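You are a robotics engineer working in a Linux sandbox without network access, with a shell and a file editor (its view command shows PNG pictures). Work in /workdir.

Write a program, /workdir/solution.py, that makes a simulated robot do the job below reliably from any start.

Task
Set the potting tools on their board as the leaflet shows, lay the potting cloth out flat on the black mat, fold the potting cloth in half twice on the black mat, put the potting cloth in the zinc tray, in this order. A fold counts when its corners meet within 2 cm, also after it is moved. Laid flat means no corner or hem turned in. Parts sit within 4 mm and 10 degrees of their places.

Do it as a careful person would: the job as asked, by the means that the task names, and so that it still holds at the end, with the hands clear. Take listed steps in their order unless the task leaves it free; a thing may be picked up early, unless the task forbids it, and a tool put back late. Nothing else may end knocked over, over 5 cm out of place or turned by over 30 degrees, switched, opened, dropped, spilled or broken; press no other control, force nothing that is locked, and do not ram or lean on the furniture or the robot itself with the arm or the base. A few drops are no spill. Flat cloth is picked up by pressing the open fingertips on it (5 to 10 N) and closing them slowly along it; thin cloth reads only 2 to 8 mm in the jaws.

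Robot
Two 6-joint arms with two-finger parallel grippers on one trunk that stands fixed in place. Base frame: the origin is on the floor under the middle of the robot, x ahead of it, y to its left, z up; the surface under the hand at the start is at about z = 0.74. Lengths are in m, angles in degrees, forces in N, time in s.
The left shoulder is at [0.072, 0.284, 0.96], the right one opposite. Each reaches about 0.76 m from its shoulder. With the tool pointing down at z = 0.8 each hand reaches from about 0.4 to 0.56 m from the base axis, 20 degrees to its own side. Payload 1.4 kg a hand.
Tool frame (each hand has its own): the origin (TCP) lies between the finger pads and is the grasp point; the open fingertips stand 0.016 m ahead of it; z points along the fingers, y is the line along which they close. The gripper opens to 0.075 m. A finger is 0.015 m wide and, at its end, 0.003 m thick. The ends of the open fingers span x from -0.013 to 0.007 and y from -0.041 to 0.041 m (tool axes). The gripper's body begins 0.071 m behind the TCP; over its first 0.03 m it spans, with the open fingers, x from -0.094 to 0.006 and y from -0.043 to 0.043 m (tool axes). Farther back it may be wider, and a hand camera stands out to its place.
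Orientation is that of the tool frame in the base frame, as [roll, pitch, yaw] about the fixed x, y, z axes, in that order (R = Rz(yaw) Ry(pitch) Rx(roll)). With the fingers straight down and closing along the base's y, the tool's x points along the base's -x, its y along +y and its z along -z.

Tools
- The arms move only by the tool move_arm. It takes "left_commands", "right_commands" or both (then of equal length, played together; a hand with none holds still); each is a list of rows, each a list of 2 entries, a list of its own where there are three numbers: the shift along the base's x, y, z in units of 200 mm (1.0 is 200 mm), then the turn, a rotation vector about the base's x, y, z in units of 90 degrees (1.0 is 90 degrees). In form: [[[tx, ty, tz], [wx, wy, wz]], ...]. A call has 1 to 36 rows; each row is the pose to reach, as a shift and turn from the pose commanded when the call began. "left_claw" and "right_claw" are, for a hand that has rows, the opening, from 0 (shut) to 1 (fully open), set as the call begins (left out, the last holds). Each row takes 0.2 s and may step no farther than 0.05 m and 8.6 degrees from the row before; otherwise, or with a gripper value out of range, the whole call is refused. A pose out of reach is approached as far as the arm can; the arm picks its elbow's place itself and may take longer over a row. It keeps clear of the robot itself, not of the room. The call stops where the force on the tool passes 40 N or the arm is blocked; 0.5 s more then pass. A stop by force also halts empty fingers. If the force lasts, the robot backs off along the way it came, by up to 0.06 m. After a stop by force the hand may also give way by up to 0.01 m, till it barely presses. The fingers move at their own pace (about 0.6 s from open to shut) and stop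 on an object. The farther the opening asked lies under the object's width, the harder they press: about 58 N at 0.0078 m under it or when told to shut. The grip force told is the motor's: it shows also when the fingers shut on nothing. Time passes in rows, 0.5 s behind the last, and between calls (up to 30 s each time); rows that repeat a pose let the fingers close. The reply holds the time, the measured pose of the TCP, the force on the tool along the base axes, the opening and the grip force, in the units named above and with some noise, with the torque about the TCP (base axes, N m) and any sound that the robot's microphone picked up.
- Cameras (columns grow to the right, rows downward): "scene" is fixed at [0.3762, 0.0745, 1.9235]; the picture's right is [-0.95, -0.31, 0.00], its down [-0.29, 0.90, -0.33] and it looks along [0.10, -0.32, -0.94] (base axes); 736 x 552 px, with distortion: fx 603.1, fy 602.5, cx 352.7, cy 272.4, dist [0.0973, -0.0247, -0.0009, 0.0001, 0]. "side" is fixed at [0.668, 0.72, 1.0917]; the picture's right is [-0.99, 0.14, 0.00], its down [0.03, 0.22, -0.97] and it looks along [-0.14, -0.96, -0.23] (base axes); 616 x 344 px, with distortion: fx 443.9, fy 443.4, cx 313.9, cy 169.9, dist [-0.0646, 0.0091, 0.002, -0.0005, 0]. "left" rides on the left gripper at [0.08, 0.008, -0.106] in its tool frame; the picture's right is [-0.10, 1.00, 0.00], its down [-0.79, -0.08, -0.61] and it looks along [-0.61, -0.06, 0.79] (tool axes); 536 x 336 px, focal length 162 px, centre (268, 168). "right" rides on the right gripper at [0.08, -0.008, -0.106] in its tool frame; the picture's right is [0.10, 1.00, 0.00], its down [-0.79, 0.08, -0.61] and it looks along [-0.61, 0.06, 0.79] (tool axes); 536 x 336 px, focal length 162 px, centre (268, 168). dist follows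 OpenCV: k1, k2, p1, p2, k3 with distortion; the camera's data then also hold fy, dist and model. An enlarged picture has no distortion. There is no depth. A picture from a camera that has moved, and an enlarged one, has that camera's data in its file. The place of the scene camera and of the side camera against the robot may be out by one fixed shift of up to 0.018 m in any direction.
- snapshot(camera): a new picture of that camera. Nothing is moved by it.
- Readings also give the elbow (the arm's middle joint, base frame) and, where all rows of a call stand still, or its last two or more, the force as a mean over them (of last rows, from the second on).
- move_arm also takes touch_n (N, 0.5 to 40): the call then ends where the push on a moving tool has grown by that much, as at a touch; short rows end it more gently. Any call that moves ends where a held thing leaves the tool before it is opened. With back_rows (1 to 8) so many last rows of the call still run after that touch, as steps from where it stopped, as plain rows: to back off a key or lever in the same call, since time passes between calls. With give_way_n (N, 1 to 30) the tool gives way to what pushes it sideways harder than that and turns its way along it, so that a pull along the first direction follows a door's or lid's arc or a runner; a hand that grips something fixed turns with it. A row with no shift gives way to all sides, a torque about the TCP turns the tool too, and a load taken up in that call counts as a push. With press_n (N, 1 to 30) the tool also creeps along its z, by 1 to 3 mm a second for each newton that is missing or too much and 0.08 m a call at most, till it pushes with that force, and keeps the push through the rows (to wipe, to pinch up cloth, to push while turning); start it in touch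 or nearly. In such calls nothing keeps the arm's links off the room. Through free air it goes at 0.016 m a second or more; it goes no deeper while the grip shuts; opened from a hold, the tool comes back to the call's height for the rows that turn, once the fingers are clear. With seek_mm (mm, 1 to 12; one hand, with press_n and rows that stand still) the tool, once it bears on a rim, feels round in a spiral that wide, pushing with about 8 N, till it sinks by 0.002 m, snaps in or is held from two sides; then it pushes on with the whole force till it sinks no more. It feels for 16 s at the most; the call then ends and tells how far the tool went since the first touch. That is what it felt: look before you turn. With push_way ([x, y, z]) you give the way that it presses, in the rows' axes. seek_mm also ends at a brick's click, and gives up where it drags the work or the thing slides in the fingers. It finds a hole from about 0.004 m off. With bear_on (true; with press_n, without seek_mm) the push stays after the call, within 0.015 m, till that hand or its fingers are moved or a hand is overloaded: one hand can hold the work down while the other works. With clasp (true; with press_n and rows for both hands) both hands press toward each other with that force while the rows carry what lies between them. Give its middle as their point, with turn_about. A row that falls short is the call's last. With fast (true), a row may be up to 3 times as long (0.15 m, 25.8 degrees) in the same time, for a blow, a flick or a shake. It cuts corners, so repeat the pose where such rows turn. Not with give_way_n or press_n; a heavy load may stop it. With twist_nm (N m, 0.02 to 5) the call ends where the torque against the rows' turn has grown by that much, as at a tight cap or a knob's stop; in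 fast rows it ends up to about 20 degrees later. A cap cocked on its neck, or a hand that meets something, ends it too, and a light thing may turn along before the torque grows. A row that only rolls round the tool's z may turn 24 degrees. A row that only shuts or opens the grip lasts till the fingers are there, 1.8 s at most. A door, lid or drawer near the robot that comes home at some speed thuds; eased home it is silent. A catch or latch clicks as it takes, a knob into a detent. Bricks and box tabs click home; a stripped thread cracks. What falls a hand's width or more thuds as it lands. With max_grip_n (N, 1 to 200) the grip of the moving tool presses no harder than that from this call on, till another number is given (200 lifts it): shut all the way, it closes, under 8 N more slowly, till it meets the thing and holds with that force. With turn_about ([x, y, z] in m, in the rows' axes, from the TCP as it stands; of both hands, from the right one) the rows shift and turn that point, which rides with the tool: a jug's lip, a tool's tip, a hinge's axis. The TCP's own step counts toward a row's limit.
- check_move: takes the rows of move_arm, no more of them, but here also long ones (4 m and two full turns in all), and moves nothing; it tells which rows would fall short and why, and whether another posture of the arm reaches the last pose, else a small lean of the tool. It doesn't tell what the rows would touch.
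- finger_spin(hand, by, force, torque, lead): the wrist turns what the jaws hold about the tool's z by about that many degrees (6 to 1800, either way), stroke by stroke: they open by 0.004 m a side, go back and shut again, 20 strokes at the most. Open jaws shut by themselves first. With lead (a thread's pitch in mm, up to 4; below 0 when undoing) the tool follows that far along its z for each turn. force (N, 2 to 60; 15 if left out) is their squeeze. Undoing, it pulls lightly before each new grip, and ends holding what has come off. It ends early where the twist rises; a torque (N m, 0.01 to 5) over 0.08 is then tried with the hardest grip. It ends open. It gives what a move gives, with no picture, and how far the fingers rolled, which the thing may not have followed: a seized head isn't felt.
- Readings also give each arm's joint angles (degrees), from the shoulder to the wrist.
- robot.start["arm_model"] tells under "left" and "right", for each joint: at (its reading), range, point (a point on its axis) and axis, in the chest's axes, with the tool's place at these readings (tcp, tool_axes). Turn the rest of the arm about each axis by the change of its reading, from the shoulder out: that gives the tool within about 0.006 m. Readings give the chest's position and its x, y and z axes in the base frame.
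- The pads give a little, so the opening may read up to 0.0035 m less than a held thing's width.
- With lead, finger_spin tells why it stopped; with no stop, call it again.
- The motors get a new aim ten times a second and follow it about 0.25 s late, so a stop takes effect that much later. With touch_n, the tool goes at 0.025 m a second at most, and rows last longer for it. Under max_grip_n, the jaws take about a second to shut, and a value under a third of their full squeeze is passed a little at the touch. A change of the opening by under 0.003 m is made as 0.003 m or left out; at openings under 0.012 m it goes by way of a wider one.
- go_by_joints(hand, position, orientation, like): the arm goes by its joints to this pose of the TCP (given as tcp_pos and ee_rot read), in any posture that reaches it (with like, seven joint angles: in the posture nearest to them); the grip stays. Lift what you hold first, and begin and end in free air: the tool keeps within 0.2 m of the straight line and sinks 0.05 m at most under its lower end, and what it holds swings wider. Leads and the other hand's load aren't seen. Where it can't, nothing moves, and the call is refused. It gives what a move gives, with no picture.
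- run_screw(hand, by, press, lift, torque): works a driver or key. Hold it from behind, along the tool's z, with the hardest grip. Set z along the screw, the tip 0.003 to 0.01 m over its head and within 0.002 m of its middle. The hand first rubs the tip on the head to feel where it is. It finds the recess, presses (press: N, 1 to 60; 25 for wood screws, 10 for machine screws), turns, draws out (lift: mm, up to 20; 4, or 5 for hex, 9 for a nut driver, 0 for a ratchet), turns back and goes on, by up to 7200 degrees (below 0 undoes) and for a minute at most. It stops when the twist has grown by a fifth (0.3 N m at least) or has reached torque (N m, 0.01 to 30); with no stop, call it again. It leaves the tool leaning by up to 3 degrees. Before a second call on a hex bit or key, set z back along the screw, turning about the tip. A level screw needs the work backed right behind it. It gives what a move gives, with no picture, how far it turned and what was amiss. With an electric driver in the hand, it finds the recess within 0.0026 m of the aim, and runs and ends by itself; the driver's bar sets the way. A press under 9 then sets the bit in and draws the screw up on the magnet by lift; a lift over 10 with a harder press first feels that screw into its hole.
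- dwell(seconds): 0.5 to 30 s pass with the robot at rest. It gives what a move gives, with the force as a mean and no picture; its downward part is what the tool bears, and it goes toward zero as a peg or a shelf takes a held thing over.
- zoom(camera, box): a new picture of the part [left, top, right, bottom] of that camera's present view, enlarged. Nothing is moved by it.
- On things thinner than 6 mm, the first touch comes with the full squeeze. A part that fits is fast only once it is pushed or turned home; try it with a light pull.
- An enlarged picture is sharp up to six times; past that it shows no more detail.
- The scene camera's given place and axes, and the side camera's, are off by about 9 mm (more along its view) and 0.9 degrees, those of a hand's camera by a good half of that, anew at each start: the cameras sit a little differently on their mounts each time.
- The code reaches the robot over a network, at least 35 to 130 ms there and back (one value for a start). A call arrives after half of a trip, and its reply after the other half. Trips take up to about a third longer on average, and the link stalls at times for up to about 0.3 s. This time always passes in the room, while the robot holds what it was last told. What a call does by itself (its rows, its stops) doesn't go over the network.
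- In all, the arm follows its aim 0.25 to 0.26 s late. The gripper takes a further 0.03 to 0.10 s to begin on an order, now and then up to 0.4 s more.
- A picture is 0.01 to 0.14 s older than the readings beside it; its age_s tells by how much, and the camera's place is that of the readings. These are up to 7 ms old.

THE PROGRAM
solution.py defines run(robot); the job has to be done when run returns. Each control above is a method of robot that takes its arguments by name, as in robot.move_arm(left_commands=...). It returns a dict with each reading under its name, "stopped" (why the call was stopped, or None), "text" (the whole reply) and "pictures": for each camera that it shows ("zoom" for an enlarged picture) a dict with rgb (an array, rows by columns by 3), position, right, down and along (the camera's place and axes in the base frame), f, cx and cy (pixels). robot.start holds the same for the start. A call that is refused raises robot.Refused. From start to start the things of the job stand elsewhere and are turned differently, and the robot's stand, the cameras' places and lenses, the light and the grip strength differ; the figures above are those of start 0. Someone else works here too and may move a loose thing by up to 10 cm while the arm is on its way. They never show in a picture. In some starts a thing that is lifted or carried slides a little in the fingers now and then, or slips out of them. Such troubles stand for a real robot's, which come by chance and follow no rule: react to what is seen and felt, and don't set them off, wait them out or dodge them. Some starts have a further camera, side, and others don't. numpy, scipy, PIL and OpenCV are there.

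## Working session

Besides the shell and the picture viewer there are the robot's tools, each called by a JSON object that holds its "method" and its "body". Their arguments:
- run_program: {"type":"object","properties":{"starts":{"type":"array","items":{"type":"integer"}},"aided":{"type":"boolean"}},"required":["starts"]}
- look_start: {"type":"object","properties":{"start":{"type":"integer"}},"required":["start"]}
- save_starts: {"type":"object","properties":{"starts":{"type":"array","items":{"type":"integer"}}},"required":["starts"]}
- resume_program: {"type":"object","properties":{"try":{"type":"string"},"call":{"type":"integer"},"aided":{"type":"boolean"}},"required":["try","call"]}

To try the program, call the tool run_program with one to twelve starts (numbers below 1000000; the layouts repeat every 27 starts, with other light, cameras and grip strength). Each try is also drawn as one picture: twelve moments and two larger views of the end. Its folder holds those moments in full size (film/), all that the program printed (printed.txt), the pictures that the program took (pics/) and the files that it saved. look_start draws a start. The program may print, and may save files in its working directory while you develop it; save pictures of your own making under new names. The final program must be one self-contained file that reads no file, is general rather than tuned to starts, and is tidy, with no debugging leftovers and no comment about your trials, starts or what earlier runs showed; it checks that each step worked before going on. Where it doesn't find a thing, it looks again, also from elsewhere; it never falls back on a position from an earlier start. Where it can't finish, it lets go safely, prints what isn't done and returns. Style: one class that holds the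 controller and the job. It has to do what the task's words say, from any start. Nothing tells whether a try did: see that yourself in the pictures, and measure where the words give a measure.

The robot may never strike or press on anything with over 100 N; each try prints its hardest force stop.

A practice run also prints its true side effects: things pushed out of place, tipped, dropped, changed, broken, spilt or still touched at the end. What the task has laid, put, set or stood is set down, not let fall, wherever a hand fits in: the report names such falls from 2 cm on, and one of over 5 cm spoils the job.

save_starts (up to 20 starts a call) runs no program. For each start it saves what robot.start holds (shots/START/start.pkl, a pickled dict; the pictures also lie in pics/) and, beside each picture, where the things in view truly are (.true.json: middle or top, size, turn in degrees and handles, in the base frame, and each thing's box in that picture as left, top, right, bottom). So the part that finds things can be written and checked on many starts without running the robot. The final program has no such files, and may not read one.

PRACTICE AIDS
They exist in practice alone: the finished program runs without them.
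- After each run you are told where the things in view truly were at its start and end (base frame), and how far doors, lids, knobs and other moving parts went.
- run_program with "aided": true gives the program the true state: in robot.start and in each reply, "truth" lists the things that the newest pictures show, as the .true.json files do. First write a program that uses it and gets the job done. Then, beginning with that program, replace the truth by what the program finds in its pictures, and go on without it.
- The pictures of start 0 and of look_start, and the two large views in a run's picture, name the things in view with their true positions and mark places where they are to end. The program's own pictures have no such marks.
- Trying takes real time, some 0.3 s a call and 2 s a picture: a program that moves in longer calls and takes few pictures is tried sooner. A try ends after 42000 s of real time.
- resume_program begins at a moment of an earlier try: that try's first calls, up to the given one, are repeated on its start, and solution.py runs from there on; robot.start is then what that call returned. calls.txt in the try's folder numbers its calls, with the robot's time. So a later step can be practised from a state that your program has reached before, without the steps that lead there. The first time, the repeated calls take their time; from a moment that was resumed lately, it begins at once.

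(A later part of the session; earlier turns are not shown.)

```bash
cd /workdir && grep -n "def box_grid" -A8 src/a_geom.py && grep -n "def box_corners" -A5 src/a_geom.py && grep -n "def table_frame" -A14 src/*.py && grep -n "def zoom_on" -A16 src/*.py && cat t169.py && grep -n "TRAY_HALF =\|BOARD_HALF =\|BOARD_HALF,.*=" src/*.py; cat src/r_job.py; cat src/q_fold.py
```

```text
    # ------------------------------------------------------------ the job

    def take_bearings(self):
        """Finds mat, board and tray, with the arms farther back if they hide them, and measures the arms against them; tells whether it could."""
        for parking, least in zip(PARKINGS[[0, 2, 3, 2, 0]], (0.75, 0.7, 0.6, 0.4, 0.4)):
            self.parking = dict.fromkeys(HANDS, parking)
            self.park()
            if self.survey(self.picture("scene"), least):
                self.parking = dict.fromkeys(HANDS, PARKED)
                self.park()
                self.calibrate()
                self.review()
                return True
        return False

    def fill_board(self):
        self.clear_board()
        return self.set_tools()

    def put_cloth_away(self):
        """Lays the cloth out, folds it twice and puts it in the tray; it begins anew where a step has not worked."""
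        self.clear_tray()
        dev_stage(self, 'items')  # DEV
        for slip in (0.0115, 0.013, 0.014, 0.015, 0.016):
            closed = self.fold_once()
            creases = None if closed is None else self.fold_again(closed)
            if creases is not None and self.stow_cloth(creases, slip):
                return True
        return False

    def leave_off(self):
        """Sets down what the hands hold, opens them and takes them clear."""
        self.put_down()
        for hand in HANDS:
            if self.reading[hand + "_grip_force"] > 3 and self.gap(hand) > 0.03:
                self.carry({hand: [lift_to(self.tip(hand), MAT_Z + 0.035)]}, free=False)
                self.let_go([hand], FULL_GAP)
        self.park()

    def attempt(self, step):
        """Takes a step and tells whether it worked; after a refused call or a picture that makes no sense it is begun anew."""
        for count in range(3):
            try:
                if count:
                    self.leave_off()
                return step()
            except (self.robot.Refused, ValueError, IndexError, cv2.error) as trouble:
                print("Interrupted:", trouble)
                log('INTERRUPTED', traceback.format_exc()[-900:])  # DEV
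        return False

    def perform(self):
        """Takes the steps in their order until one fails; gives those that are not done."""
        steps = {"finding mat, board and tray": self.take_bearings, "setting the tools on their board": self.fill_board,
                 "laying out and folding the cloth and putting it in the tray": self.put_cloth_away}
        undone = list(itertools.dropwhile(lambda name: self.attempt(steps[name]), steps))
        if self.homes and not self.attempt(self.return_furniture):
            undone.append("putting board and tray back in their places")
        self.attempt(self.leave_off)
        return undone

    # ------------------------------------------------------------ folding

    def footprint_costs(self, ground, middles, u, half):
        """How unfit the mat is for a rectangle of cloth at these middles, with its first half size along u."""
        shape = box_grid((0, 0), half, 0.02)[:, :2] @ np.array([u, across(u)])
        return map_value(ground, ground.cost, np.asarray(middles)[..., None, :] + shape).mean(-1)

    def crease_grips(self, view, corners, sides, insets):
        """The ways for two hands to pinch a crease that runs from the middle of one of these sides to the opposite one."""
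        halves, grips = (corners + np.roll(corners, -1, 0)) / 2, []
        for k in sides:
            u = unit(halves[k] - halves[k - 2])
            left, right = inset_point(view, halves[k], -u, insets[k]), inset_point(view, halves[k - 2], u, insets[k - 2])
            poses, cost = self.pinch_pair({"left": left, "right": right}, dict.fromkeys(HANDS, heading(across(u))), FOLD_GAP)
            grips.append(NS(u=u, middle=(left + right) / 2, reach=norm(left - right) / 2, poses=poses, cost=cost, inner={}))
        return [grip for grip in grips if grip.cost < 50]

    def first_grips(self, view):
        return self.crease_grips(view, hem_corners(view), range(4), [HEM_INSET] * 4)

    def strip_grips(self, view, strip):
        """The ways to pinch the strip across its middle, each with the inner pinch that the hand at the open edge makes first."""
        grips, rest = self.crease_grips(view, strip.corners, (0, 2), (HEM_INSET, 0.0, RIDGE_INSET, 0.0)), RIDGE_INSET - OPEN_INSET
        for grip in grips:
            hand = min(HANDS, key=lambda h: SIDE[h] * grip.u @ strip.facing)
            grip.inner, grip.middle, grip.reach = {hand: grip.poses[hand]}, grip.middle + SIDE[hand] * grip.u * rest / 2, grip.reach + rest / 2
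            T, cost = self.pinch_options(hand, grip.middle + SIDE[hand] * grip.u * grip.reach, heading(across(grip.u)), RIDGE_GAP, 0.0)
            cost += (50 * (T[:, :3, 1] @ grip.poses[hand][:3, 1] < 0)
                     + 2 * crowding(self.arms_apart({hand: T, OTHER[hand]: grip.poses[OTHER[hand]][None]}, FOLD_GAP)))
            grip.poses[hand], grip.cost = T[cost.argmin()], 0.3 * grip.cost + cost.min()
        return [grip for grip in grips if grip.cost < 50]

    def fold_places(self, grips, run, sequel):
        """Where cloth that hangs from its crease may be laid after such a run, best first; sequel(way) rates the way that the crease comes to face."""
        ground, middles, places = self.ground_costs(), box_grid(self.mat[:2, 3], (0.14, 0.14), 0.014)[:, :2], []
        for grip, side in itertools.product(grips, (1, -1)):
            way, width = side * across(grip.u), grip.reach + HEM_INSET + 0.01
            cost = (grip.cost + sequel(way) + 8 * self.footprint_costs(ground, middles, grip.u, (width, HALF_SIDE / 2 + 0.015))
                    + 0.15 * self.footprint_costs(ground, middles - way * (run - 0.1), grip.u, (width, 0.02)) + np.linalg.norm(middles - grip.middle, axis=1))
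            for h in HANDS:
                end = middles + SIDE[h] * grip.u * grip.reach + way * (HALF_SIDE / 2 - RIDGE)
                last, first = (np.linalg.norm(p - SHOULDER[h][:2], axis=1) for p in (end, end - way * (run - 0.02)))
                cost = cost + (8 * np.maximum(last - 0.5, 0) + 8 * np.maximum(first - 0.6, 0) + 8 * np.maximum(0.26 - np.minimum(last, first), 0)
                               + 15 * np.maximum(0.06 - map_value(ground, ground.room, end), 0))
            places += [NS(cost=float(cost[k]), grip=grip, way=way, middle=middles[k]) for k in np.argsort(cost)[[0, 8, 30, 80]]]
        return sorted(places, key=lambda place: place.cost)

    def plan_folds(self, grips, route, sequel, closed=(0, 0)):
        """Ways to lift the cloth by its crease and lay it down along a route, with its closed edge the higher one; best first."""
        found, (backs, heights, tilts, slants) = [], np.array([(0, HALF_SIDE + 0.032, 0, 0), *route]).T
        for place in self.fold_places(grips, backs[1], sequel):
            grip = place.grip
            middles = np.c_[place.middle + np.outer(HALF_SIDE / 2 - RIDGE - backs, place.way), MAT_Z + heights]
            middles[0, :2] = grip.middle
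            arms = grip.reach * np.c_[np.outer(np.cos(slants), grip.u), np.sin(slants) * np.sign(grip.u @ closed)]
            turns = [turn(tilt * lift_to(across(place.way), 0.0)) for tilt in tilts]
            place.plans, effort = self.plan_routes(grip.poses, {h: middles + SIDE[h] * arms for h in HANDS},
                                                   {h: [R @ grip.poses[h][:3, :3] for R in turns] for h in HANDS}, creased=True)
            place.parts = (grip.cost, place.cost, effort)  # DEV
            place.cost += 0.2 * effort
            found += [place] if effort < 50 else []
            if len(found) == 6:
                break
        return sorted(found, key=lambda place: place.cost)

    def to_tray(self):
        return unit(self.tray[:2, 3] - self.mat[:2, 3])

    def hover_for(self, grip):
        for hand, T in grip.poses.items():
            if norm(self.where(hand) - shifted(T, 0.06 * UP)) > 0.1:
                self.travel(hand, shifted(T, 0.06 * UP), FOLD_GAP, still=2)

    def corner_rise(self, corners, k):
        """How high a corner stands: seen at a slant from the nearer hand, it juts out over the hem that runs across the view."""
        hand = min(HANDS, key=lambda h: norm(self.tip(h)[:2] - corners[k]))
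        sight = lift_to(corners[k], MAT_Z) - (self.where(hand) @ MOUNT[hand])[:3, 3]
        hem, out = sorted((unit(corners[k] - corners[k - i]) for i in (1, 3)), key=lambda u: u @ sight[:2])
        near = self.look_at_cloth(hand, corners[k] - 0.04 * hem - 0.015 * out, 0.08)
        if near is None:
            return 0.0
        along, beyond = np.array([-hem, out]) @ (near.outline[plan_sample(near, near.unknown, near.outline[None])[0] == 0] - corners[k]).T
        tip, rest = along < 0.035, (along > 0.045) & (beyond > -0.03)
        dev_near(self, near, None, corners[k])  # DEV
        if min(tip.sum(), rest.sum()) < 10:
            return 0.0
        return (beyond[tip].max() - np.median(beyond[rest])) / max(out @ sight[:2] / -sight[2] - 0.4, 0.4)

    def first_folds(self, view):
        """Ways to make the first fold, best first. A corner that stands up is best drawn out flat in the lower layer, where it is held down."""
        corners, grips = hem_corners(view), self.first_grips(view)
        self.hover_for(min(grips, key=lambda grip: grip.cost))
        rises = np.array([self.corner_rise(corners, k) for k in range(4)])
        dev_rises(self, corners, rises)  # DEV
        for route in (DRAWN_FOLD, FIRST_FOLD) if rises.max() > 0.003 else (FIRST_FOLD,):
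            yield from self.plan_folds(grips, route, lambda way: 150 * np.clip(rises - 0.007, 0, 0.02) @ ((corners - view.middle) @ way < 0)
                                       - 0.2 * way @ self.to_tray())

    def second_folds(self, view, strip):
        return self.plan_folds(self.strip_grips(view, strip), SECOND_FOLD,
                               lambda way: 0.5 * way[0] - 0.3 * unit(way + strip.facing) @ self.to_tray(), strip.facing)

    def strip_places(self, middles, yaws, margin):
        """The best few of these middles for the strip's second fold, for each of the ways that it may face; with their costs."""
        ground, places = self.ground_costs(), []
        reach = np.max([np.linalg.norm(middles - SHOULDER[h][:2], axis=1) for h in HANDS], 0)
        for facing in map(direction, yaws):
            cost = (6 * self.footprint_costs(ground, middles, facing, (HALF_SIDE / 2 + 0.01, HALF_SIDE + 0.01))
                    - 0.3 * facing @ self.to_tray() + 1.5 * facing[0] ** 2 + 4 * max(facing[0] + 0.05, 0) + 5 * np.maximum(reach - 0.46, 0))
            for k in np.argsort(cost)[:25:8]:
                points = middles[k] + np.outer([HALF_SIDE / 2 - HEM_INSET, RIDGE_INSET - HALF_SIDE / 2 + margin], facing)
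                grip = 0.6 * min(self.pinch_pair(dict(zip(HANDS, points[::s])), dict.fromkeys(HANDS, heading(across(facing))), FOLD_GAP)[1] for s in (1, -1))
                places.append(NS(cost=cost[k] + grip, middle=middles[k], yaw=heading(facing), grip=grip))
        return sorted(places, key=lambda place: place.cost)

    def steer_strip(self, strip, places):
        """Draws the strip by a corner, as the first of the strokes that bring it at the least cost to a good one of these places."""
        ground, counts = self.ground_costs(), (17, 17, 49)
        origin, steps = np.r_[self.mat[:2, 3] - 0.16, heading(strip.facing) - 2.4], np.array([0.02, 0.02, 0.1])
        states = np.vstack([origin + steps * np.indices(counts).reshape(3, -1).T, [*strip.middle, heading(strip.facing)]])
        points = placed(np.array([flat_pose(x, y, 0.0, yaw) for x, y, yaw in states]), box_grid((0, 0), (HALF_SIDE / 2, HALF_SIDE), 0.06))
        lying = 0.1 * map_value(ground, ground.cost, points).mean(1) + 2.5 * np.maximum(0.02 - map_value(ground, ground.free, points).min(1), 0)
        amiss = np.min([0.15 * place.cost + 2 * np.maximum(np.abs(wrap(states[:, 2] - place.yaw)) - 0.05, 0)
                        + 4 * np.maximum(np.linalg.norm(states[:, :2] - place.middle, axis=1) - 0.02, 0)
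                        for place in places if place.cost < places[0].cost + 0.5], 0)
        *tips, after = strip_pulls(states)
        reach = np.min([np.max([np.linalg.norm(p[..., :2] - SHOULDER[h][:2], axis=2) for p in tips], 0) for h in HANDS], 0)
        effort = 0.04 + np.interp(reach, [0.58, 0.62, 0.64], [0, 0.03, 3])
        effort += sum(map_value(ground, 3 * np.maximum(0.03 - ground.room, 0) + 0.03 * ground.cost, p) for p in tips)
        cells, value = np.moveaxis((after - origin) / steps, 2, 0), lying + amiss
        for _ in range(7):
            ratings = effort + ndimage.map_coordinates(value[:-1].reshape(counts), cells, order=1, mode="nearest")
            value = lying + np.minimum(amiss, ratings.min(1))
        return any(self.draw_cloth(tips[0][-1, k, :2], (tips[1] - tips[0])[-1, k, :2]) for k in np.argsort(ratings[-1])[:25])

    def arrange_strip(self, closed):
        """Turns and straightens the strip until both hands can take it across its middle; gives the view and the strip, or None."""
        places = self.strip_places(box_grid(self.mat[:2, 3], (0.14, 0.14), 0.014)[:, :2], heading(closed) + np.radians(range(-120, 121, 10)), 0.004)
        for attempt in range(16):
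            view = self.cloth_in_sight()
            strip = view and oblong(view, closed)
            if not strip or not 0.4 < view.share < 0.56:
                return None
            closed, short = strip.facing, CLOTH_SIDE + 0.003 - strip.sides[[0, 2]]
            here, best = self.strip_places(strip.middle[None], [heading(closed)], 0.0)[0], places[0]
            flaw = max(*short, *strip.ragged[[0, 2]], 0.7 * strip.skew)
            dev_strip(self, view, strip, flaw, here, best)  # DEV
            if attempt == 15 and flaw < 0.02:
                return view, strip
            if flaw < 0.035 and (here.grip > best.grip + 1.2 or here.cost > best.cost + 0.7 + 0.03 * max(attempt - 5, 0) ** 2):
                self.steer_strip(strip, places)
            elif flaw > 0.008 + 0.0004 * attempt:
                k = 2 * int(short.argmax())
                ends = sorted(((k, k + 1), (k + 1, k)), key=lambda e: (strip.corners[e[0]] - strip.corners[e[1]]) @ (strip.middle - best.middle))
                any(self.draw_cloth(strip.corners[i] + 0.04 * unit(strip.middle - strip.corners[i]) + 0.01 * unit(strip.corners[3 - i] - strip.corners[i]),
                                    (0.015 + flaw) * unit(strip.corners[i] - strip.corners[other])) for i, other in ends)
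            else:
                return view, strip
        return None

    def grip_ridge(self, hand, T):
        """Brings the parted fingers, clear of the mat, to a pose astride a ridge of cloth and shuts them; tells whether they hold two layers."""
        self.follow({hand: [shifted(T, 0.001 * UP)]}, 0.015)
        self.settle(hand, T, 0.002, 2)
        self.work_jaws([hand], 0, 2, max_grip_n=25)
        log('   ridge', hand, self.gap(hand))  # DEV
        return TWO_LAYERS < self.gap(hand) < WAD

    def raise_ridge(self, grip):
        """Pinches the strip at its closed edge, where alone a pinch raises both layers; tells whether the hand holds it."""
        hand, = set(HANDS) - set(grip.inner)
        held = self.pinch({hand: grip.poses[hand]}, FOLD_GAP, 0.03, 0.003)
        if not held:
            self.let_go([hand], FOLD_GAP)
        return held

    def follow_ridge(self, grip):
        """Takes the raised ridge with the other hand and follows it outward to the open edge; tells whether that hand holds both layers."""
        (hand, T), = grip.inner.items()
        first = OTHER[hand]
        self.follow({hand: [shifted(T, 0.045 * UP)]}, claws={hand: RIDGE_GAP})
        self.settle(hand, shifted(T, 0.045 * UP), 0.002, 2)
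        if not self.grip_ridge(hand, shifted(T, 0.005 * UP)):
            lifted = self.where(first)
            self.follow({first: [lifted, shifted(lifted, 0.025 * UP)], hand: [shifted(T, 0.005 * UP)] * 2}, 0.01, claws={hand: RIDGE_GAP})
            self.grip_ridge(hand, shifted(T, 0.003 * UP))
            self.follow({first: [lifted]}, 0.015)
        if self.gap(hand) < TWO_LAYERS:
            return False
        self.follow({hand: [shifted(T, 0.03 * UP), shifted(T, 0.01 * UP)]}, 0.015)
        self.work_jaws([hand], 0.022)
        return self.grip_ridge(hand, shifted(grip.poses[hand], 0.007 * UP))

    def shift_under(self, hand, view, T):
        """Takes a hand over a pinching pose; gives how far the cloth lies there from where a view showed it, or None."""
        self.follow({hand: [shifted(T, 0.06 * UP)]}, still=2)
        return self.cloth_shift(hand, view, apply(T, FINGERTIP)[:2])

    def aim_fold(self, view, places):
        """Takes the hands over the crease for the first passable place and aims them by their own cameras; gives that place, or None."""
        for place in places:
            grip = place.grip
            self.hover_for(grip)
            if self.passable({h: [T, *place.plans[h]] for h, T in grip.poses.items()}):
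                dev_place(self, place)  # DEV
                inner, shifts = ({h: self.shift_under(h, view, T) for h, T in poses.items()} for poses in (grip.inner, grip.poses))
                if any(shift is None for shift in shifts.values()):
                    break
                grip.poses = {h: shifted(T, lift_to(shifts[h], 0.0)) for h, T in grip.poses.items()}
                shifts.update({h: shift for h, shift in inner.items() if shift is not None and norm(shift - shifts[h]) < 0.007})
                grip.inner = {h: shifted(T, lift_to(shifts[h], 0.0)) for h, T in grip.inner.items()}
                return place
        return None

    def fold(self, place, held):
        """Lifts the cloth, if both hands hold its crease, and lays it at a place; tells whether they held it all the way."""
        dev_ridge(self, None, place, None)  # DEV
        if not held or max(map(self.gap, HANDS)) > WAD:
            self.let_go(HANDS, FOLD_GAP)
            return False
        held = not self.follow(place.plans, 0.03, free=False) and all(map(self.holds_cloth, HANDS))
        dev_laid(self)  # DEV
        self.release_crease(HANDS)
        return held

    def release_crease(self, hands):
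        """Opens a little and draws the fingers back off the crease."""
        if max(self.tip(h)[2] for h in hands) > MAT_Z + 0.03:
            return self.put_down()
        self.work_jaws(hands, 0.016)
        back = {h: shifted(self.where(h), 0.004 * UP - 0.035 * self.where(h)[:3, 2]) for h in hands}
        return self.follow({h: [T, shifted(T, 0.05 * UP)] for h, T in back.items()}, 0.02, still=0)

    def fold_once(self):
        """Lays the cloth out flat and folds it in half; gives the way that the crease faces, or None."""
        for _ in range(4):
            view = self.lay_flat()
            if view is None:
                break
            dev_stage(self, 'flat')  # DEV
            place = self.aim_fold(view, self.first_folds(view))
            if place and self.fold(place, self.pinch(place.grip.poses, FOLD_GAP, 0.012, 0.003)):
                return place.way
        return None

    def fold_again(self, closed):
        """Folds the strip, whose crease faces this way, in half; gives the ways that both creases face, or None.

        A ridge that was raised in vain has shifted one layer on the other, so there is no second one."""
        dev_stage(self, 'fold1', closed)  # DEV
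        for _ in range(3):
            view, strip = self.arrange_strip(closed) or (None, None)
            if strip is None:
                break
            dev_stage(self, 'strip', strip.facing)  # DEV
            closed, place = strip.facing, self.aim_fold(view, self.second_folds(view, strip))
            if place and self.raise_ridge(place.grip):
                return (closed, place.way) if self.fold(place, self.follow_ridge(place.grip)) else None
        return None

    # ------------------------------------------------------------ taking the folded cloth to the tray

    def aim_packet(self, creases):
        """Turns the folded cloth until its closed corner points at the tray; gives how it lies then, or None if it is not folded."""
        for attempt in range(5):
            packet = folded_packet(self.cloth_in_sight(), creases)
            if packet is None:
                break
            swing = wrap(heading(self.tray[:2, 3] - packet.middle) - heading(sum(packet.creases)))
            dev_packet(self, packet.view, packet, swing)  # DEV
            if abs(swing) < 0.3 or attempt == 4:
                break
            swing = next((s for s in np.clip(swing, -1.4, 1.4) * np.array([1, 0.6, 0.3]) if self.draw_cloth(packet.middle, np.zeros(2), s, WIDE_GAP)), 0.0)
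            creases = turned(packet.creases, 0.55 * swing)
        return packet

    def plan_tow(self, point, inward, by):
        """How one hand, tilted toward the folded cloth, takes its crease at a point and tows it, low, over the rim into the tray.

        Where the tray is far off, the hand turns on the way and keeps to the tray's near side."""
        best = NS(cost=math.inf)
        for swing, tilt, hand in itertools.product((0.0, 0.3, -0.3, 0.6, -0.6), (0.7, 0.45, 0.15), HANDS):
            end = point + by - 0.05 * abs(swing) * unit(point + by - SHOULDER[hand][:2])
            route = [*lift_to([point + 0.04 * unit(by), end - 0.03 * unit(by)], MAT_Z + TOW_HEIGHT), lift_to(end, TRAY_Z + 0.009)]
            poses, costs = self.pinch_options(hand, point, heading(inward), TOW_GAP, 0.0, [pose(p=0.03 * UP - 0.03 * tilt * inward)],
                                              MAT_Z + 0.005 + 0.01 * tilt, tilt * np.cross(inward, UP))
            costs += 6 * abs(swing) + 7 * (0.7 - tilt) + 50 * (lowest(poses, TOW_GAP, 0.025) < MAT_Z + 0.006)
            for half in np.split(np.arange(len(poses)), 2):
                k = half[costs[half].argmin()]
                if costs[k] < min(best.cost, 50):
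                    axes = [turn(s * swing * UP) @ poses[k, :3, :3] for s in (0, 1, 1)]
                    plans, cost = self.plan_routes({hand: poses[k]}, {hand: route}, {hand: axes}, creased=True)
                    if cost < 50 and costs[k] + 0.2 * cost < best.cost:
                        best = NS(cost=costs[k] + 0.2 * cost, hand=hand, pose=poses[k], plans=plans, run=0.025 * tilt, swing=swing)
        return best

    def scoop(self, hand, T, inward, run):
        """Slides the parted fingers this far inward round a crease and shuts them: higher if they stick on the mat, deeper if they miss a layer."""
        for least in (0.004, 0.0035, TWO_LAYERS):
            before = shifted(T, -run * inward)
            self.work_jaws([hand], TOW_GAP)
            if any(self.follow({hand: [station]}, step) or self.settle(hand, station, 0.002, 2) > 0.012
                   for station, step in ((shifted(before, 0.025 * UP), 0.02), (before, 0.012), (T, 0.005))):
                log('   tow stuck')  # DEV
                T = shifted(T, 0.003 * UP)
                continue
            self.work_jaws([hand], 0, 2, max_grip_n=25)
            if self.gap(hand) > WAD:
                self.settle(hand, shifted(T, 0.003 * UP), 0.001, 2)
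                self.work_jaws([hand], 0, 2, max_grip_n=25)
            log('   tow grip', self.gap(hand), np.round((self.tip(hand) - apply(T, FINGERTIP)) * 1e3, 1)); dev_scoop(self, hand)  # DEV
            if self.gap(hand) > least:
                break
            T = shifted(T, 0.005 * inward - (0.002 if self.gap(hand) < TWO_LAYERS else 0.0005) * UP)

    def tow(self, packet, aside, attempt):
        """Takes the folded cloth this far from its closed corner and tows it into the tray; gives the ways that its creases face then, or None.

        The first attempts leave off sooner where the hand's camera or the jaws raise a doubt."""
        k = int((packet.corners[1] - packet.corners[0]) @ packet.creases[0] > 0)
        apex, along, back = packet.corners[k], packet.corners[1 - k] - packet.corners[k], packet.corners[3 - k] - packet.corners[k]
        point = apex + unit(back) * np.clip(norm(back) - HALF_SIDE + RIDGE - 0.008, 0.004, 0.012) + aside * unit(along)
        by, inward = self.tray[:2, 3] - packet.middle, lift_to(unit(across(along) * (across(along) @ back)), 0.0)
        plan = self.plan_tow(point, inward, by + 0.015 * unit(by))
        log('   tow', plan.cost, plan.cost < 50 and (plan.hand, plan.run), 'size', packet.sides)  # DEV
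        if plan.cost >= 50:
            self.draw_cloth(apex + 0.07 * unit(packet.middle - apex), 0.09 * unit(unit(by) * (norm(by) > 0.4) + 0.5 * unit(-apex)), gap=RIDGE_GAP)
            return None
        hand = plan.hand
        self.travel(hand, shifted(plan.pose, 0.05 * UP), RIDGE_GAP, still=2)
        shift = self.cloth_shift(hand, packet.view, point)
        if shift is None and attempt == 0:
            return None
        self.scoop(hand, plan.pose if shift is None else shifted(plan.pose, lift_to(shift / 2, 0.0)), inward, plan.run)
        if not (TWO_LAYERS if attempt < 4 else ONE_LAYER) < self.gap(hand) < WAD:
            self.let_go([hand], RIDGE_GAP)
            return None
        self.follow(plan.plans, 0.025, free=False)
        dev_laid(self)  # DEV
        held = self.holds_cloth(hand)
        self.release_crease([hand])
        return turned(packet.creases, plan.swing * held)

    def settle_in_tray(self, creases):
        """Slides the folded cloth off the tray's rim, square into its middle; gives how it lies once it is inside, or None."""
        for attempt in range(4):
            self.park()
            self.track_furniture(self.picture("scene"))
            packet = folded_packet(self.look_at_cloth("scene", self.tray[:2, 3], 0.3), creases)
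            if packet is None:
                break
            margin = (TRAY_HALF - np.abs(apply(inverse(self.tray), lift_to(packet.view.outline, TRAY_Z))[:, :2])).min()
            dev_tray(self, packet, margin)  # DEV
            if margin > (0.026, 0.016, 0.008, 0.004)[attempt]:
                return packet
            if attempt == 3 or norm(packet.middle - self.tray[:2, 3]) > 0.11:
                break
            swing = 0.8 * ((heading(self.tray[:, 0]) - heading(packet.facing) + math.pi / 4) % (math.pi / 2) - math.pi / 4)
            self.draw_cloth(packet.middle, self.tray[:2, 3] - packet.middle, swing, WIDE_GAP, TRAY_Z + 0.002)
            creases = turned(packet.creases, 0.55 * swing)
        return None

    def stow_cloth(self, creases, slip):
        """Brings the folded cloth, whose creases face these ways, into the tray; tells whether it lies there with no more slip than this."""
        dev_stage(self, 'fold2', creases)  # DEV
        if dev_redo(self): return False  # DEV
        for attempt, aside in enumerate((0.03, 0.03, 0.03, 0.045, 0.06, 0.03, 0.045)):
            packet = self.aim_packet(creases)
            if packet is None or (attempt == 0 and packet.slip > slip):
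                break
            creases = self.tow(packet, aside, attempt)
            stowed, creases = creases and self.settle_in_tray(creases), creases or packet.creases
            if stowed:
                return stowed.slip <= slip
        return False
```

```bash
cd /workdir; grep -h "def box_grid" -A8 src/*.py; grep -h "def box_corners" -A5 src/*.py ; grep -h "def table_frame" -A14 src/*.py ; grep -h "def zoom_on" -A16 src/*.py ; cat t169.py ; grep -n "^TRAY_HALF\|^BOARD_HALF" src/*.py; cat src/e_cloth_vision.py; cat tmp/c93.py
```

```text
def box_grid(middle, half, step, z=0.0):
    xs, ys = (np.linspace(m - h, m + h, max(1, round(2 * h / step) + 1)) if h else [m] for m, h in zip(middle, half))
    return lift_to(np.array(list(itertools.product(xs, ys))), z)


def edge(points, normals, inside, outside=None, tangents=None):
    """A stretch of outline in a thing's own frame, with the colours on its two sides."""
    tangents = np.cross(UP, normals) if tangents is None else tangents
    return NS(points=points, normals=normals, tangents=tangents, inside=inside, outside=outside)
def box_corners(middle, half):
    return np.asarray(middle) + np.array(list(itertools.product((-1, 1), repeat=3))) * half


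def paint_hull(mask, cam, points):
    """Paints the convex hull of the points that lie in front of the camera."""
    def table_frame(self):
        """The mat's pose turned so that its x points from the robot toward the back of the table."""
        across = unit(self.board[:2, 3] - self.tray[:2, 3])
        yaw = heading(self.mat[:, 0])
        yaw += round(wrap(heading(across) - math.pi / 2 - yaw) / (math.pi / 2)) * math.pi / 2
        return flat_pose(*self.mat[:3, 3], yaw)

    def fit_arms(self, sightings, tips):
        """Fits both arms' errors and the place of the surveyed table to the hand cameras' poses and fingertip pixels."""
        size = len(ERROR_SPREAD)
        spread = np.r_[ERROR_SPREAD, ERROR_SPREAD, 0.025, 0.025, 0.02]
        noise = np.diag([0.004 ** 2] * 3 + [0.001 ** 2] * 3)
        whiten = [np.linalg.inv(np.linalg.cholesky(s.covariance + noise)) for s in sightings]

        def misses(w):
    def zoom_on(self, name, points):
        """An enlarged picture that holds these points."""
        pixels, size = self.pixels_of(name, np.reshape(points, (-1, 3)))
        return self.picture(name, [*np.clip(pixels.min(0), 0, size - 30), *np.clip(pixels.max(0), 30, size)])

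    def lookouts(self):
        """Takes each hand in turn to places high over the table and yields it there, for a look from elsewhere."""
        for hand in HANDS:
            for q in self.calibration_poses(hand, 3):
                self.play({hand: self.way_to(hand, q)}, still=3, free=True)
                yield hand
            self.park()

    def robot_mask(self, cam, name):
        mask = np.zeros(cam.rgb.shape[:2], np.uint8)
        paint_hull(mask, cam, box_corners(*PLATFORM))
        for hand in HANDS:
exec(open('dev.py').read())
log=lambda *a:None
from multiprocessing import Pool
def prep(d):
    key='tmp/prep_%s.pkl'%os.path.basename(d)
    if os.path.exists(key): return pickle.load(open(key,'rb'))
    fs=sorted(glob.glob(d+'/pics/*.png'),key=lambda f:int(os.path.basename(f).split('_')[0]))
    z=[i for i,f in enumerate(fs) if 'zoom' in f and 'scene' in fs[i-1]][0]
    G=colour_gain(load(d+'/pics/000_scene.png').rgb)
    c=load(fs[z-1]);cover(develop(c,G),np.zeros(c.rgb.shape[:2]))
    j=PottingJob.__new__(PottingJob);j.tray=None
    j.survey(c,0.3)
    r=dict(G=G,T=j.scene_pose,tray=j.tray,board=j.board,mat=j.mat,zoom=fs[z],scene=fs[z-1],rest=[f for f in itertools.takewhile(lambda f:'zoom' in f,fs[z+1:])])
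    pickle.dump(r,open(key,'wb'));return r
SP=KIT[2]
def variant(cols): return NS(**{**vars(SP),'parts':[NS(colour=c,points=p.points) for c,p in zip(cols,SP.parts)]})

V=[SP,variant(['tan+cream']*3)]
def one(d):
    try: r=prep(d)
    except Exception as e: return d+' '+repr(e)
    z=load(r['zoom']);z.T=r['T'];cover(develop(z,r['G']),np.zeros(z.rgb.shape[:2]))
    pl=apply(r['tray'],box_grid((0,0),TRAY_HALF-.015,.004))
    out=[];ps=[]
    for it in V:
        f=seek_item(z,it,pl,r['tray']);out.append('%.2f'%(f.quality if f else 0));ps.append(f.pose[:3,3] if f else np.zeros(3))
    t=sample(z.tones,project(z,(ps[-1]+box_grid((0,0),(.008,.008),.004,.014)))[None])[0].mean(0)
    dec=[]
    c=load(r['rest'][-1]);c.T=r['T'];cover(develop(c,r['G']),np.zeros(c.rgb.shape[:2]))
    for it in V:
        f=seek_item(c,it,apply(r['mat'],box_grid((0,0),(.22,.22),.004)),r['tray']);dec.append('%.2f'%(f.quality if f else 0))
    return '%s %s d %.1f top %s decoy %s'%(d[-12:],out,norm(ps[0]-ps[1])*1e3,t.round(2),dec)
if __name__=='__main__':
    ds=sorted(glob.glob('runs/08[7-9]_*')+glob.glob('runs/09*'))
    with Pool(2) as p:
        for l in p.imap(one,ds): print(l,flush=True)
src/b_vision.py:216:TRAY_HALF, TRAY_RIM = np.array([0.16, 0.145]), 0.012
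src/b_vision.py:217:BOARD_HALF = np.array([0.092, 0.175])


# ---------------------------------------------------------------- seeing the cloth

CLOTH_SIDE = 0.376
STRIPE_PERIOD, STRIPE_WIDTH = 0.0463, 0.003
STRIPE_INSETS = np.arange(-0.006, 0.0101, 0.002)
PLAN_STEP, SPOT_STEP = 0.001, 0.006
PINCH_GAP, FOLD_GAP, STROKE_GAP, HEM_INSET = 0.045, 0.05, 0.02, 0.014
OPEN_INSET, RIDGE_INSET, RIDGE_GAP = 0.022, 0.082, 0.036
FLAT_FLAW = 0.007
# The time on the clock after which the cloth is not spread anew.
PATIENCE = 4800
# What a pinch is worth at so much from a corner. It leaves a lasting crease, which curls a corner that is too near.
CORNER_WORTH = ((0.03, 0.044, 0.052, 0.072, 0.085, 0.11), (-2.0, 0.0, 0.9, 1.0, 0.3, 0.0))
HALF_SIDE, RIDGE, EASY_REACH = CLOTH_SIDE / 2, 0.024, 0.52
TOW_HEIGHT, TOW_GAP, PINCH_FORCE, WIDE_GAP = 0.035, 0.03, 7, 0.06
LEAFLET_FOOT, TABLE_END = (0.252, 0.11), 0.645
# What the jaws read at the least on a ridge of one layer of cloth and of two; more than the last is a crumpled wad.
ONE_LAYER, TWO_LAYERS, WAD = 0.001, 0.00285, 0.009
# How the fingertips land outspread cloth: how far from their last place and how high they are, how far each hand pulls outward, and
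# how far the fingers are tilted ahead. Only when the cloth is taut does the hem in front of the hands come to lie forward.
LANDING = ((-0.09, 0.12, 0.02, 0.45), (-0.01, 0.07, 0.02, 0.45), (0.014, 0.05, 0.02, 0.45), (0.012, 0.03, 0.02, 0.45),
           (0.0, 0.005, 0.02, 0.45), (0.0, 0.005, 0.0, 0.45))
# How the fingertips lay down cloth that hangs from a crease: how far from their last place and how high they are, how far the fingers
# are tilted toward the trailing cloth, and how the crease slants. A long drag draws out a curled corner that would else land turned under.
# Four layers fan out as they hang; a slanted drag gathers them.
FIRST_FOLD = ((0.24, 0.202, 0, 0), (0.22, 0.182, 0, 0), (0.14, 0.152, 0, 0), (0.105, 0.131, 0, 0), (0.065, 0.096, 0, 0),
              (0.02, 0.037, 0.8, 0), (0.0, 0.0095, 0.8, 0))
DRAWN_FOLD = ((0.325, 0.202, 0, 0), (0.315, 0.182, 0, 0), (0.16, 0.148, 0, 0), (0.09, 0.118, 0, 0), (0.055, 0.085, 0.1, 0),
              (0.02, 0.037, 0.8, 0), (0.0, 0.0095, 0.8, 0))
SECOND_FOLD = ((0.325, 0.208, 0.95, 0.24), (0.32, 0.188, 0.95, 0.24), (0.12, 0.141, 0.95, 0.24), (0.07, 0.094, 0.95, 0.17),
               (0.02, 0.035, 0.73, 0), (0.0, 0.01, 0.73, 0))


def across(v):
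    """The level vector a quarter turn to the left."""
    v = np.asarray(v, float)
    return np.stack([-v[..., 1], v[..., 0]], -1)


def map_value(ground, layer, points):
    i = np.clip(np.round((np.asarray(points)[..., :2] - ground.origin) / 0.01).astype(int), 0, len(layer) - 1)
    return layer[i[..., 0], i[..., 1]]


def plan_points(middle, half):
    ticks = np.arange(-half, half, PLAN_STEP)
    return np.stack(np.meshgrid(middle[0] + ticks, middle[1] + ticks), -1)


def plan_sample(view, layer, points):
    return sample(layer, (np.asarray(points)[..., :2] - view.origin) / PLAN_STEP)


def cloth_view(origin, tones, unknown, near=None):
    """The cloth in a plan of colour tones: its mask, its outline (anticlockwise, every 2 mm) and its stripes."""
    smooth = cv2.GaussianBlur(tones, (0, 0), 1.0)
    warm = (smooth[..., 0] - smooth[..., 1] > 0.17) & (smooth[..., 0] > 0.035) & (smooth[..., 0] < 0.6) & (smooth[..., 2] > 3.45) & ~unknown
    warm = cv2.morphologyEx(warm.astype(np.uint8), cv2.MORPH_OPEN, np.ones((5, 5), np.uint8))
    contours = cv2.findContours(cv2.morphologyEx(warm, cv2.MORPH_CLOSE, np.ones((3, 3), np.uint8)), cv2.RETR_EXTERNAL,
                                cv2.CHAIN_APPROX_NONE)[0]
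    contours = [c for c in contours if cv2.contourArea(c) > 0.002 / PLAN_STEP ** 2]
    if not contours:
        return None
    contour = max(contours, key=lambda c: cv2.contourArea(c) if near is None
                  else cv2.pointPolygonTest(c, ((near - origin) / PLAN_STEP).tolist(), True))
    mask = cv2.fillPoly(np.zeros_like(warm), [contour], 1).astype(np.float32)
    line = ndimage.gaussian_filter1d(contour[:, 0].astype(float), 1.5, axis=0, mode="wrap")
    line = line if cv2.contourArea(contour, True) > 0 else line[::-1]
    run = np.r_[0, np.cumsum(np.linalg.norm(np.diff(line, axis=0, append=line[:1]), axis=1))]
    outline = np.stack([np.interp(np.arange(0, run[-1], 2.0), run[:-1], c, period=run[-1]) for c in line.T], 1)
    view = NS(origin=np.asarray(origin), mask=mask, red=smooth[..., 0].copy(), bright=smooth[..., 2].copy(),
              outline=origin + outline * PLAN_STEP, share=float(mask.sum()) * (PLAN_STEP / CLOTH_SIDE) ** 2,
              middle=origin + np.argwhere(mask).mean(0)[::-1] * PLAN_STEP,
              depth=cv2.distanceTransform(mask.astype(np.uint8), cv2.DIST_L2, 5) * PLAN_STEP,
              unknown=cv2.dilate(unknown.astype(np.float32), np.ones((9, 9), np.uint8)))
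    view.corners = outline_corners(view)
    return view


def stripe_match(view, grid, along, inward, phases):
    """How well the stripes in grids (n x along x inward) fit those by a hem, with the cross stripes at the best of these phases."""
    def stripes(ticks, firsts):
        return np.exp(-0.5 * (((ticks - firsts[:, None] + STRIPE_PERIOD / 2) % STRIPE_PERIOD - STRIPE_PERIOD / 2) / STRIPE_WIDTH) ** 2)

    models = (stripes(along, phases)[:, None, :, None] + stripes(inward, STRIPE_INSETS)[:, None]).reshape(-1, len(along) * len(inward)).T
    grid = grid.reshape(-1, len(models), 2)
    inside, red = plan_sample(view, view.depth, grid) > 0.002, np.minimum(plan_sample(view, view.red, grid), 0.25)
    count = inside.sum(1, keepdims=True) + 1e-9
    red = (red - (red * inside).sum(1, keepdims=True) / count) * inside
    spread = inside @ models ** 2 - (inside @ models) ** 2 / count
    scores = red @ models / np.sqrt((red ** 2).sum(1, keepdims=True) * np.maximum(spread, 0) + 1e-9)
    return scores.max(1) * (inside.mean(1) > 0.6)


def outline_corners(view):
    """The points of the outline that stick out, each rated as a corner of the cloth's own (0 to 1)."""
    P = view.outline
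    ahead, behind = (np.roll(P, -s * 15, 0) - np.roll(P, -s * 2, 0) for s in (1, -1))
    opening = np.arctan2((across(ahead) * behind).sum(1), (ahead * behind).sum(1)) % (2 * math.pi)
    chord = np.linalg.norm(np.roll(P, -10, 0) - np.roll(P, 10, 0), axis=1) + (opening > 2.5)
    corners, ticks = [], np.arange(0.003, 0.059, 0.002)
    for i in np.flatnonzero((chord == ndimage.minimum_filter1d(chord, 17, mode="wrap")) & (opening < 2.4)):
        lines, bend = [], 0.0
        for s in (1, -1):
            arc = P[(i + s * np.arange(3, 20)) % len(P)]
            _, spread, axes = np.linalg.svd(arc - arc.mean(0))
            lines.append((arc.mean(0), axes[0] * np.sign(axes[0] @ (arc[-1] - arc[0]))))
            bend = max(bend, spread[1] / math.sqrt(len(arc)))
        (a, u), (b, v) = lines
        angle = math.atan2(across(u) @ v, u @ v) % (2 * math.pi)
        tip = a + u * (across(v) @ (b - a)) / (across(v) @ u) if 0.5 < angle < 2.5 else P[i]
        blunt = float(np.linalg.norm(P - tip, axis=1).min())
        tip = tip if blunt < 0.008 else P[i]
        stripes = stripe_match(view, tip + ticks[:, None, None] * u + ticks[:, None] * v, ticks, ticks, STRIPE_INSETS)[0]
        own = (np.clip((stripes - 0.35) / 0.35, 0, 1) * np.clip(1.5 - abs(angle - math.pi / 2) / 0.4, 0, 1)
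               * np.clip(1.6 - blunt / 0.006, 0, 1) * np.clip(1.6 - bend / 0.002, 0.2, 1))
        if not plan_sample(view, view.unknown, P[None, i:i + 1])[0, 0]:
            pointed = np.clip((0.108 - norm(P[i - 30] - P[(i + 30) % len(P)])) / 0.024, 0, 1)
            corners.append(NS(tip=tip, own=float(own), pointed=float(pointed)))
    return corners


def edge_spots(view):
    """Places for a pinch, every 6 mm along the outline: how much the edge there looks like a hem, and how near a corner may be."""
    P = view.outline
    smooth = ndimage.uniform_filter1d(P, 15, axis=0, mode="wrap")[::3]
    chords = (np.roll(P, -13, 0) - np.roll(P, 13, 0))[::3]
    along = chords / np.linalg.norm(chords, axis=1, keepdims=True)
    ticks, phases, match = np.arange(-0.03, 0.031, 0.002), np.arange(0, STRIPE_PERIOD, 0.002), 0.0
    for depths in (np.arange(0.003, 0.036, 0.002), np.arange(0.003, 0.059, 0.002)):
        grid = smooth[:, None, None] + ticks[:, None, None] * along[:, None, None] + depths[:, None] * across(along)[:, None, None]
        match = match + stripe_match(view, grid, ticks, depths, phases) / 2
    hem = np.clip((match - 0.5) / 0.25, 0, 1) * np.clip((np.linalg.norm(chords, axis=1) - 0.046) / 0.004, 0, 1)
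    points = smooth + across(along) * (HEM_INSET + 0.008 * (1.2 - hem))[:, None]
    footing = plan_sample(view, view.depth, points[:, None] + np.array([-0.5, 0.5])[:, None] * PINCH_GAP * along[:, None]).min(1)
    seen = plan_sample(view, view.unknown, smooth[None])[0] == 0
    by_corners = np.array([max(c.own, 0.5 * c.pointed) * np.interp(np.linalg.norm(points - c.tip, axis=1), *CORNER_WORTH) for c in view.corners] + [0 * hem])
    worth = hem + by_corners.max(0) + by_corners.min(0) - 100 * np.maximum(0.009 - footing, 0) - 3 * ~seen
    return NS(edge=smooth, points=points, along=along, hem=hem * seen, worth=worth)


def hold_worth(spots):
    """For each two spots, what it is worth to hold both. Most if they lie on opposite hems, and a third hem runs close by between them.

    Other spots as far apart are likely to lie on a diagonal, from which the cloth hangs double."""
    first, count, span = np.arange(len(spots.hem))[:, None], len(spots.hem), spots.points - spots.points[:, None]
    length, steps, flaws = np.linalg.norm(span, axis=2) + 1e-9, (first.T - first) % count, np.cumsum(np.tile(1 - spots.hem, 2))
    facing = spots.hem[:, None] * np.interp((across(spots.along)[:, None] * span).sum(2) / length, [-0.2, 0.0, 0.7, 0.93, 0.985], [0, 0.3, 0.4, 0.7, 1])
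    run = SPOT_STEP * steps
    close_by = np.interp(SPOT_STEP * (flaws[first + steps] - flaws[first]), [0.1, 0.3], [1, 0]) * np.interp(run - length, [0.12, 0.26], [1, 0])
    full_width = np.interp(length, [0.28, 0.3, 0.325, 0.37, 0.41], [-0.25, 0.1, 1, 1, 0])
    return (np.interp(facing * facing.T * full_width * (1 + np.maximum(close_by, close_by.T)), [-0.5, 0, 0.85, 1.25, 2], [-0.75, 0, 0.25, 2.2, 3.6])
            + np.interp(length, [0.1, 0.11, 0.17, 0.23, 0.28, 0.315, 0.38, 0.43], [-50, -0.3, 0.3, 0.7, 0.7, 0.0, -0.1, -0.9]))


def hem_corners(view):
    """Where the lines along the four sides of a roughly oblong outline meet, anticlockwise."""
    P = view.outline
    corners = cv2.boxPoints(cv2.minAreaRect((P * 1000).astype(np.float32))) / 1000.0
    corners = corners[np.argsort([heading(c - view.middle) for c in corners])]
    for scale in (0.02, 0.012, 0.007, 0.004, 0.003):
        lines = []
        for a, b in zip(corners, np.roll(corners, -1, 0)):
            u = unit(b - a)
            along, inward = (P - a) @ u, (P - a) @ across(u)
            weight = (np.abs(along - norm(b - a) / 2) < norm(b - a) / 2 - 0.008) / (1 + (inward / scale) ** 2) + 1e-9
            slope, offset = np.polyfit(along, inward, 1, w=weight)
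            lines.append((a + offset * across(u), u + slope * across(u)))
        corners = np.array([a + u * (across(v) @ (b - a)) / (across(v) @ u) for (a, u), (b, v) in zip(lines[-1:] + lines, lines)])
    return corners


def squareness(view, yaw, whole, unironed):
    """The corners of an outspread cloth and their ranks round from a heading, how much is missing at each, and how much sides and diagonals are short.

    By rank, whole tells the corners that lay flat before they went out of sight, and unironed what a corner lacked before it was ironed.
    One that has yielded to the iron is no longer turned in, though its tip may stand up."""
    corners = hem_corners(view)
    for corner in view.corners:
        k = np.linalg.norm(corners - corner.tip, axis=1).argmin()
        if corner.own > 0.5 and norm(corners[k] - corner.tip) < 0.02:
            corners[k] = corner.tip
    sides, tree = np.roll(corners, -1, 0) - corners, cKDTree(view.outline)
    ranks = np.argsort(np.argsort([wrap(heading(c - corners.mean(0)) - yaw) for c in corners]))
    marks = corners[:, None] + np.linspace(0.1, 0.9, 25)[:, None] * sides[:, None]
    notches = (tree.query(marks)[0] * (plan_sample(view, view.mask + view.unknown, marks) < 0.5)).max(1)
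    lacking, nearest = tree.query(corners)
    hidden = plan_sample(view, view.unknown, view.outline[None, nearest])[0] > 0
    missing = np.maximum(lacking - hidden * np.where(whole[ranks], 0.08, 0.022) - 0.009 * (lacking < unironed[ranks] - 0.004), 0)
    found = NS(corners=corners, middle=corners.mean(0), ranks=ranks, missing=missing, notches=notches,
               short=CLOTH_SIDE - np.linalg.norm(sides, axis=1),
               slack=CLOTH_SIDE * math.sqrt(2) - np.linalg.norm(np.roll(corners, 2, 0) - corners, axis=1))
    share = view.share + hidden @ (lacking / CLOTH_SIDE) ** 2
    found.flaw = max(*missing, *notches, *np.abs(found.short), *0.7 * found.slack, 0.25 * (0.995 - share))
    pleated = found.short.reshape(2, 2).max(0).min() < 0.036 and found.flaw < 0.17 and max(*missing, *notches) < 0.045
    found.outspread = view.share > 0.58 and (pleated or (view.share > 0.8 and found.flaw < 0.09))
    return found


def rolled_side(view, state, trailing):
    """The side of an outspread cloth that is pleated or rolled under and whether its hem shows, or None. It is seldom the side that trailed."""
    spots, hems, plain = edge_spots(view), np.zeros(4), np.zeros(4)
    for k, (a, b) in enumerate(zip(state.corners, np.roll(state.corners, -1, 0))):
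        hems[k] = spots.hem[cKDTree(spots.edge).query(a + np.outer(np.linspace(0.1, 0.9, 25), b - a))[1]].mean()
        plain[k] = hems[k] + sum(c.own for c in view.corners if min(norm(c.tip - a), norm(c.tip - b)) < 0.02) / 4 - across(unit(b - a)) @ trailing / 2
    k = int(state.short.argmax())
    k = min((k - 1) % 4, (k + 1) % 4, key=lambda side: plain[side])
    return (k, hems[k] > 0.7) if state.short.max() > (0.027 if hems[k] > 0.7 else 0.014) else None


def inset_point(view, point, inward, inset):
    """The place this far inside the cloth's edge, on the line through a point near that edge."""
    line = point + np.outer(np.arange(-0.03, 0.03, 0.0005), inward)
    return line[(plan_sample(view, view.mask, line[None])[0] > 0.5).argmax()] + inset * inward


def oblong(view, closed):
    """The folded cloth's corners, anticlockwise from the edge that about faces a direction; its sides; and how far it is from a rectangle."""
    corners = hem_corners(view)
    corners = np.roll(corners, -int(np.argmax([across(unit(a - b)) @ closed for a, b in zip(corners, np.roll(corners, -1, 0))])), 0)
    sides = np.roll(corners, -1, 0) - corners
    marks = corners[:, None] + np.linspace(0.08, 0.92, 25)[:, None] * sides[:, None]
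    skew = abs(norm(corners[0] - corners[2]) - norm(corners[1] - corners[3]))
    return NS(corners=corners, middle=corners.mean(0), sides=np.linalg.norm(sides, axis=1), facing=across(unit(sides[2] - sides[0])),
              ragged=cKDTree(view.outline).query(marks)[0].max(1), skew=skew)


def towed(point, by):
    """Where the strip's middle goes and how far the strip turns when it lies round the origin and is drawn at a point."""
    middle, swing, spread = np.zeros(2), 0.0, 0.35 * HALF_SIDE ** 2
    for _ in range(5):
        arm = point - middle
        step = across(arm) @ by / 5 / (spread + arm @ arm)
        middle, point, swing = point + by / 5 - turn(step * UP)[:2, :2] @ arm, point + by / 5, swing + step
    return [*middle, swing]


def strip_pulls(states):
    """For states (x, y, facing) of the strip: where the strokes by which it is steered begin and end, and the states that they lead to."""
    pulls = []
    for *signs, angle, run in itertools.product((1, -1), (1, -1), np.radians(range(-10, 91, 20)), (0.03, 0.06, 0.095, 0.13)):
        point, by = np.multiply(signs, [HALF_SIDE / 2 - 0.028, HALF_SIDE - 0.028]), run * direction(angle) * signs
        pulls.append([[*point, 0], [*point + by, 0], towed(point, by)])
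    T = np.array([flat_pose(*state, state[2]) for state in states])
    return [placed(T, points) for points in np.swapaxes(pulls, 0, 1)]


def turned(ways, angle):
    return [direction(heading(way) + angle) for way in ways]


def top_shortfall(view, corners, k):
    """How far the uppermost layer of folded cloth ends short of a corner of the outline, as its stripes show, along each side."""
    u, v = (unit(corners[k - i] - corners[k]) for i in (1, 3))
    ticks = 0.028 + np.linspace(0, 2 * STRIPE_PERIOD, 60, endpoint=False)
    red = np.minimum(plan_sample(view, view.red, corners[k] + ticks[:, None, None] * u + ticks[:, None] * v), 0.25)
    phases = np.angle(np.array([red.mean(1), red.mean(0)]) @ np.exp(2j * math.pi * ticks / STRIPE_PERIOD))
    return (phases / (2 * math.pi) * STRIPE_PERIOD + 0.008) % STRIPE_PERIOD - 0.008


def folded_packet(view, creases):
    """The cloth folded in four, with the ways that its creases face and how far its layers have slipped; None if it is not so folded."""
    if view is None or not 0.19 < view.share < 0.32:
        return None
    packet = oblong(view, creases[1])
    packet.view, packet.creases = view, (across(packet.facing) * np.sign(across(packet.facing) @ creases[0]), packet.facing)
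    short = top_shortfall(view, packet.corners, (packet.corners @ sum(packet.creases)).argmin())
    packet.slip = max(norm(np.maximum(short - 0.004, 0)), packet.sides.max() - HALF_SIDE - 0.009)
    return packet
import numpy as np
C={212:[[0.45, -0.261, 0.745], [0.448, -0.262, 0.751], [0.452, -0.254, 0.75], [0.446, -0.255, 0.747]],
213:[[0.358, -0.208, 0.745], [0.363, -0.214, 0.749], [0.36, -0.205, 0.746], [0.363, -0.204, 0.746]],
214:[[0.563, -0.061, 0.745], [0.569, -0.058, 0.747], [0.57, -0.06, 0.749], [0.561, -0.066, 0.749]],
215:[[0.409, -0.319, 0.745], [0.413, -0.32, 0.749], [0.413, -0.318, 0.748], [0.413, -0.316, 0.746]],
217:[[0.468, -0.231, 0.745], [0.475, -0.226, 0.745], [0.475, -0.229, 0.747], [0.474, -0.232, 0.749]],
218:[[0.48, -0.133, 0.748], [0.491, -0.135, 0.749], [0.48, -0.141, 0.754], [0.478, -0.14, 0.747]],
219:[[0.426, -0.133, 0.747], [0.435, -0.123, 0.747], [0.432, -0.122, 0.748], [0.431, -0.132, 0.751]],
220:[[0.58, -0.122, 0.749], [0.575, -0.125, 0.747], [0.577, -0.133, 0.758], [0.586, -0.13, 0.749]],
221:[[0.491, -0.221, 0.75], [0.489, -0.226, 0.747], [0.482, -0.231, 0.751], [0.502, -0.225, 0.756]],
223:[[0.41, -0.198, 0.745], [0.416, -0.19, 0.749], [0.415, -0.191, 0.751], [0.413, -0.194, 0.752]]}
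for k,c in C.items():
    c=np.array(c);print(k,round(np.linalg.norm(c[:,None]-c,axis=2).max()*1e3,1))
```

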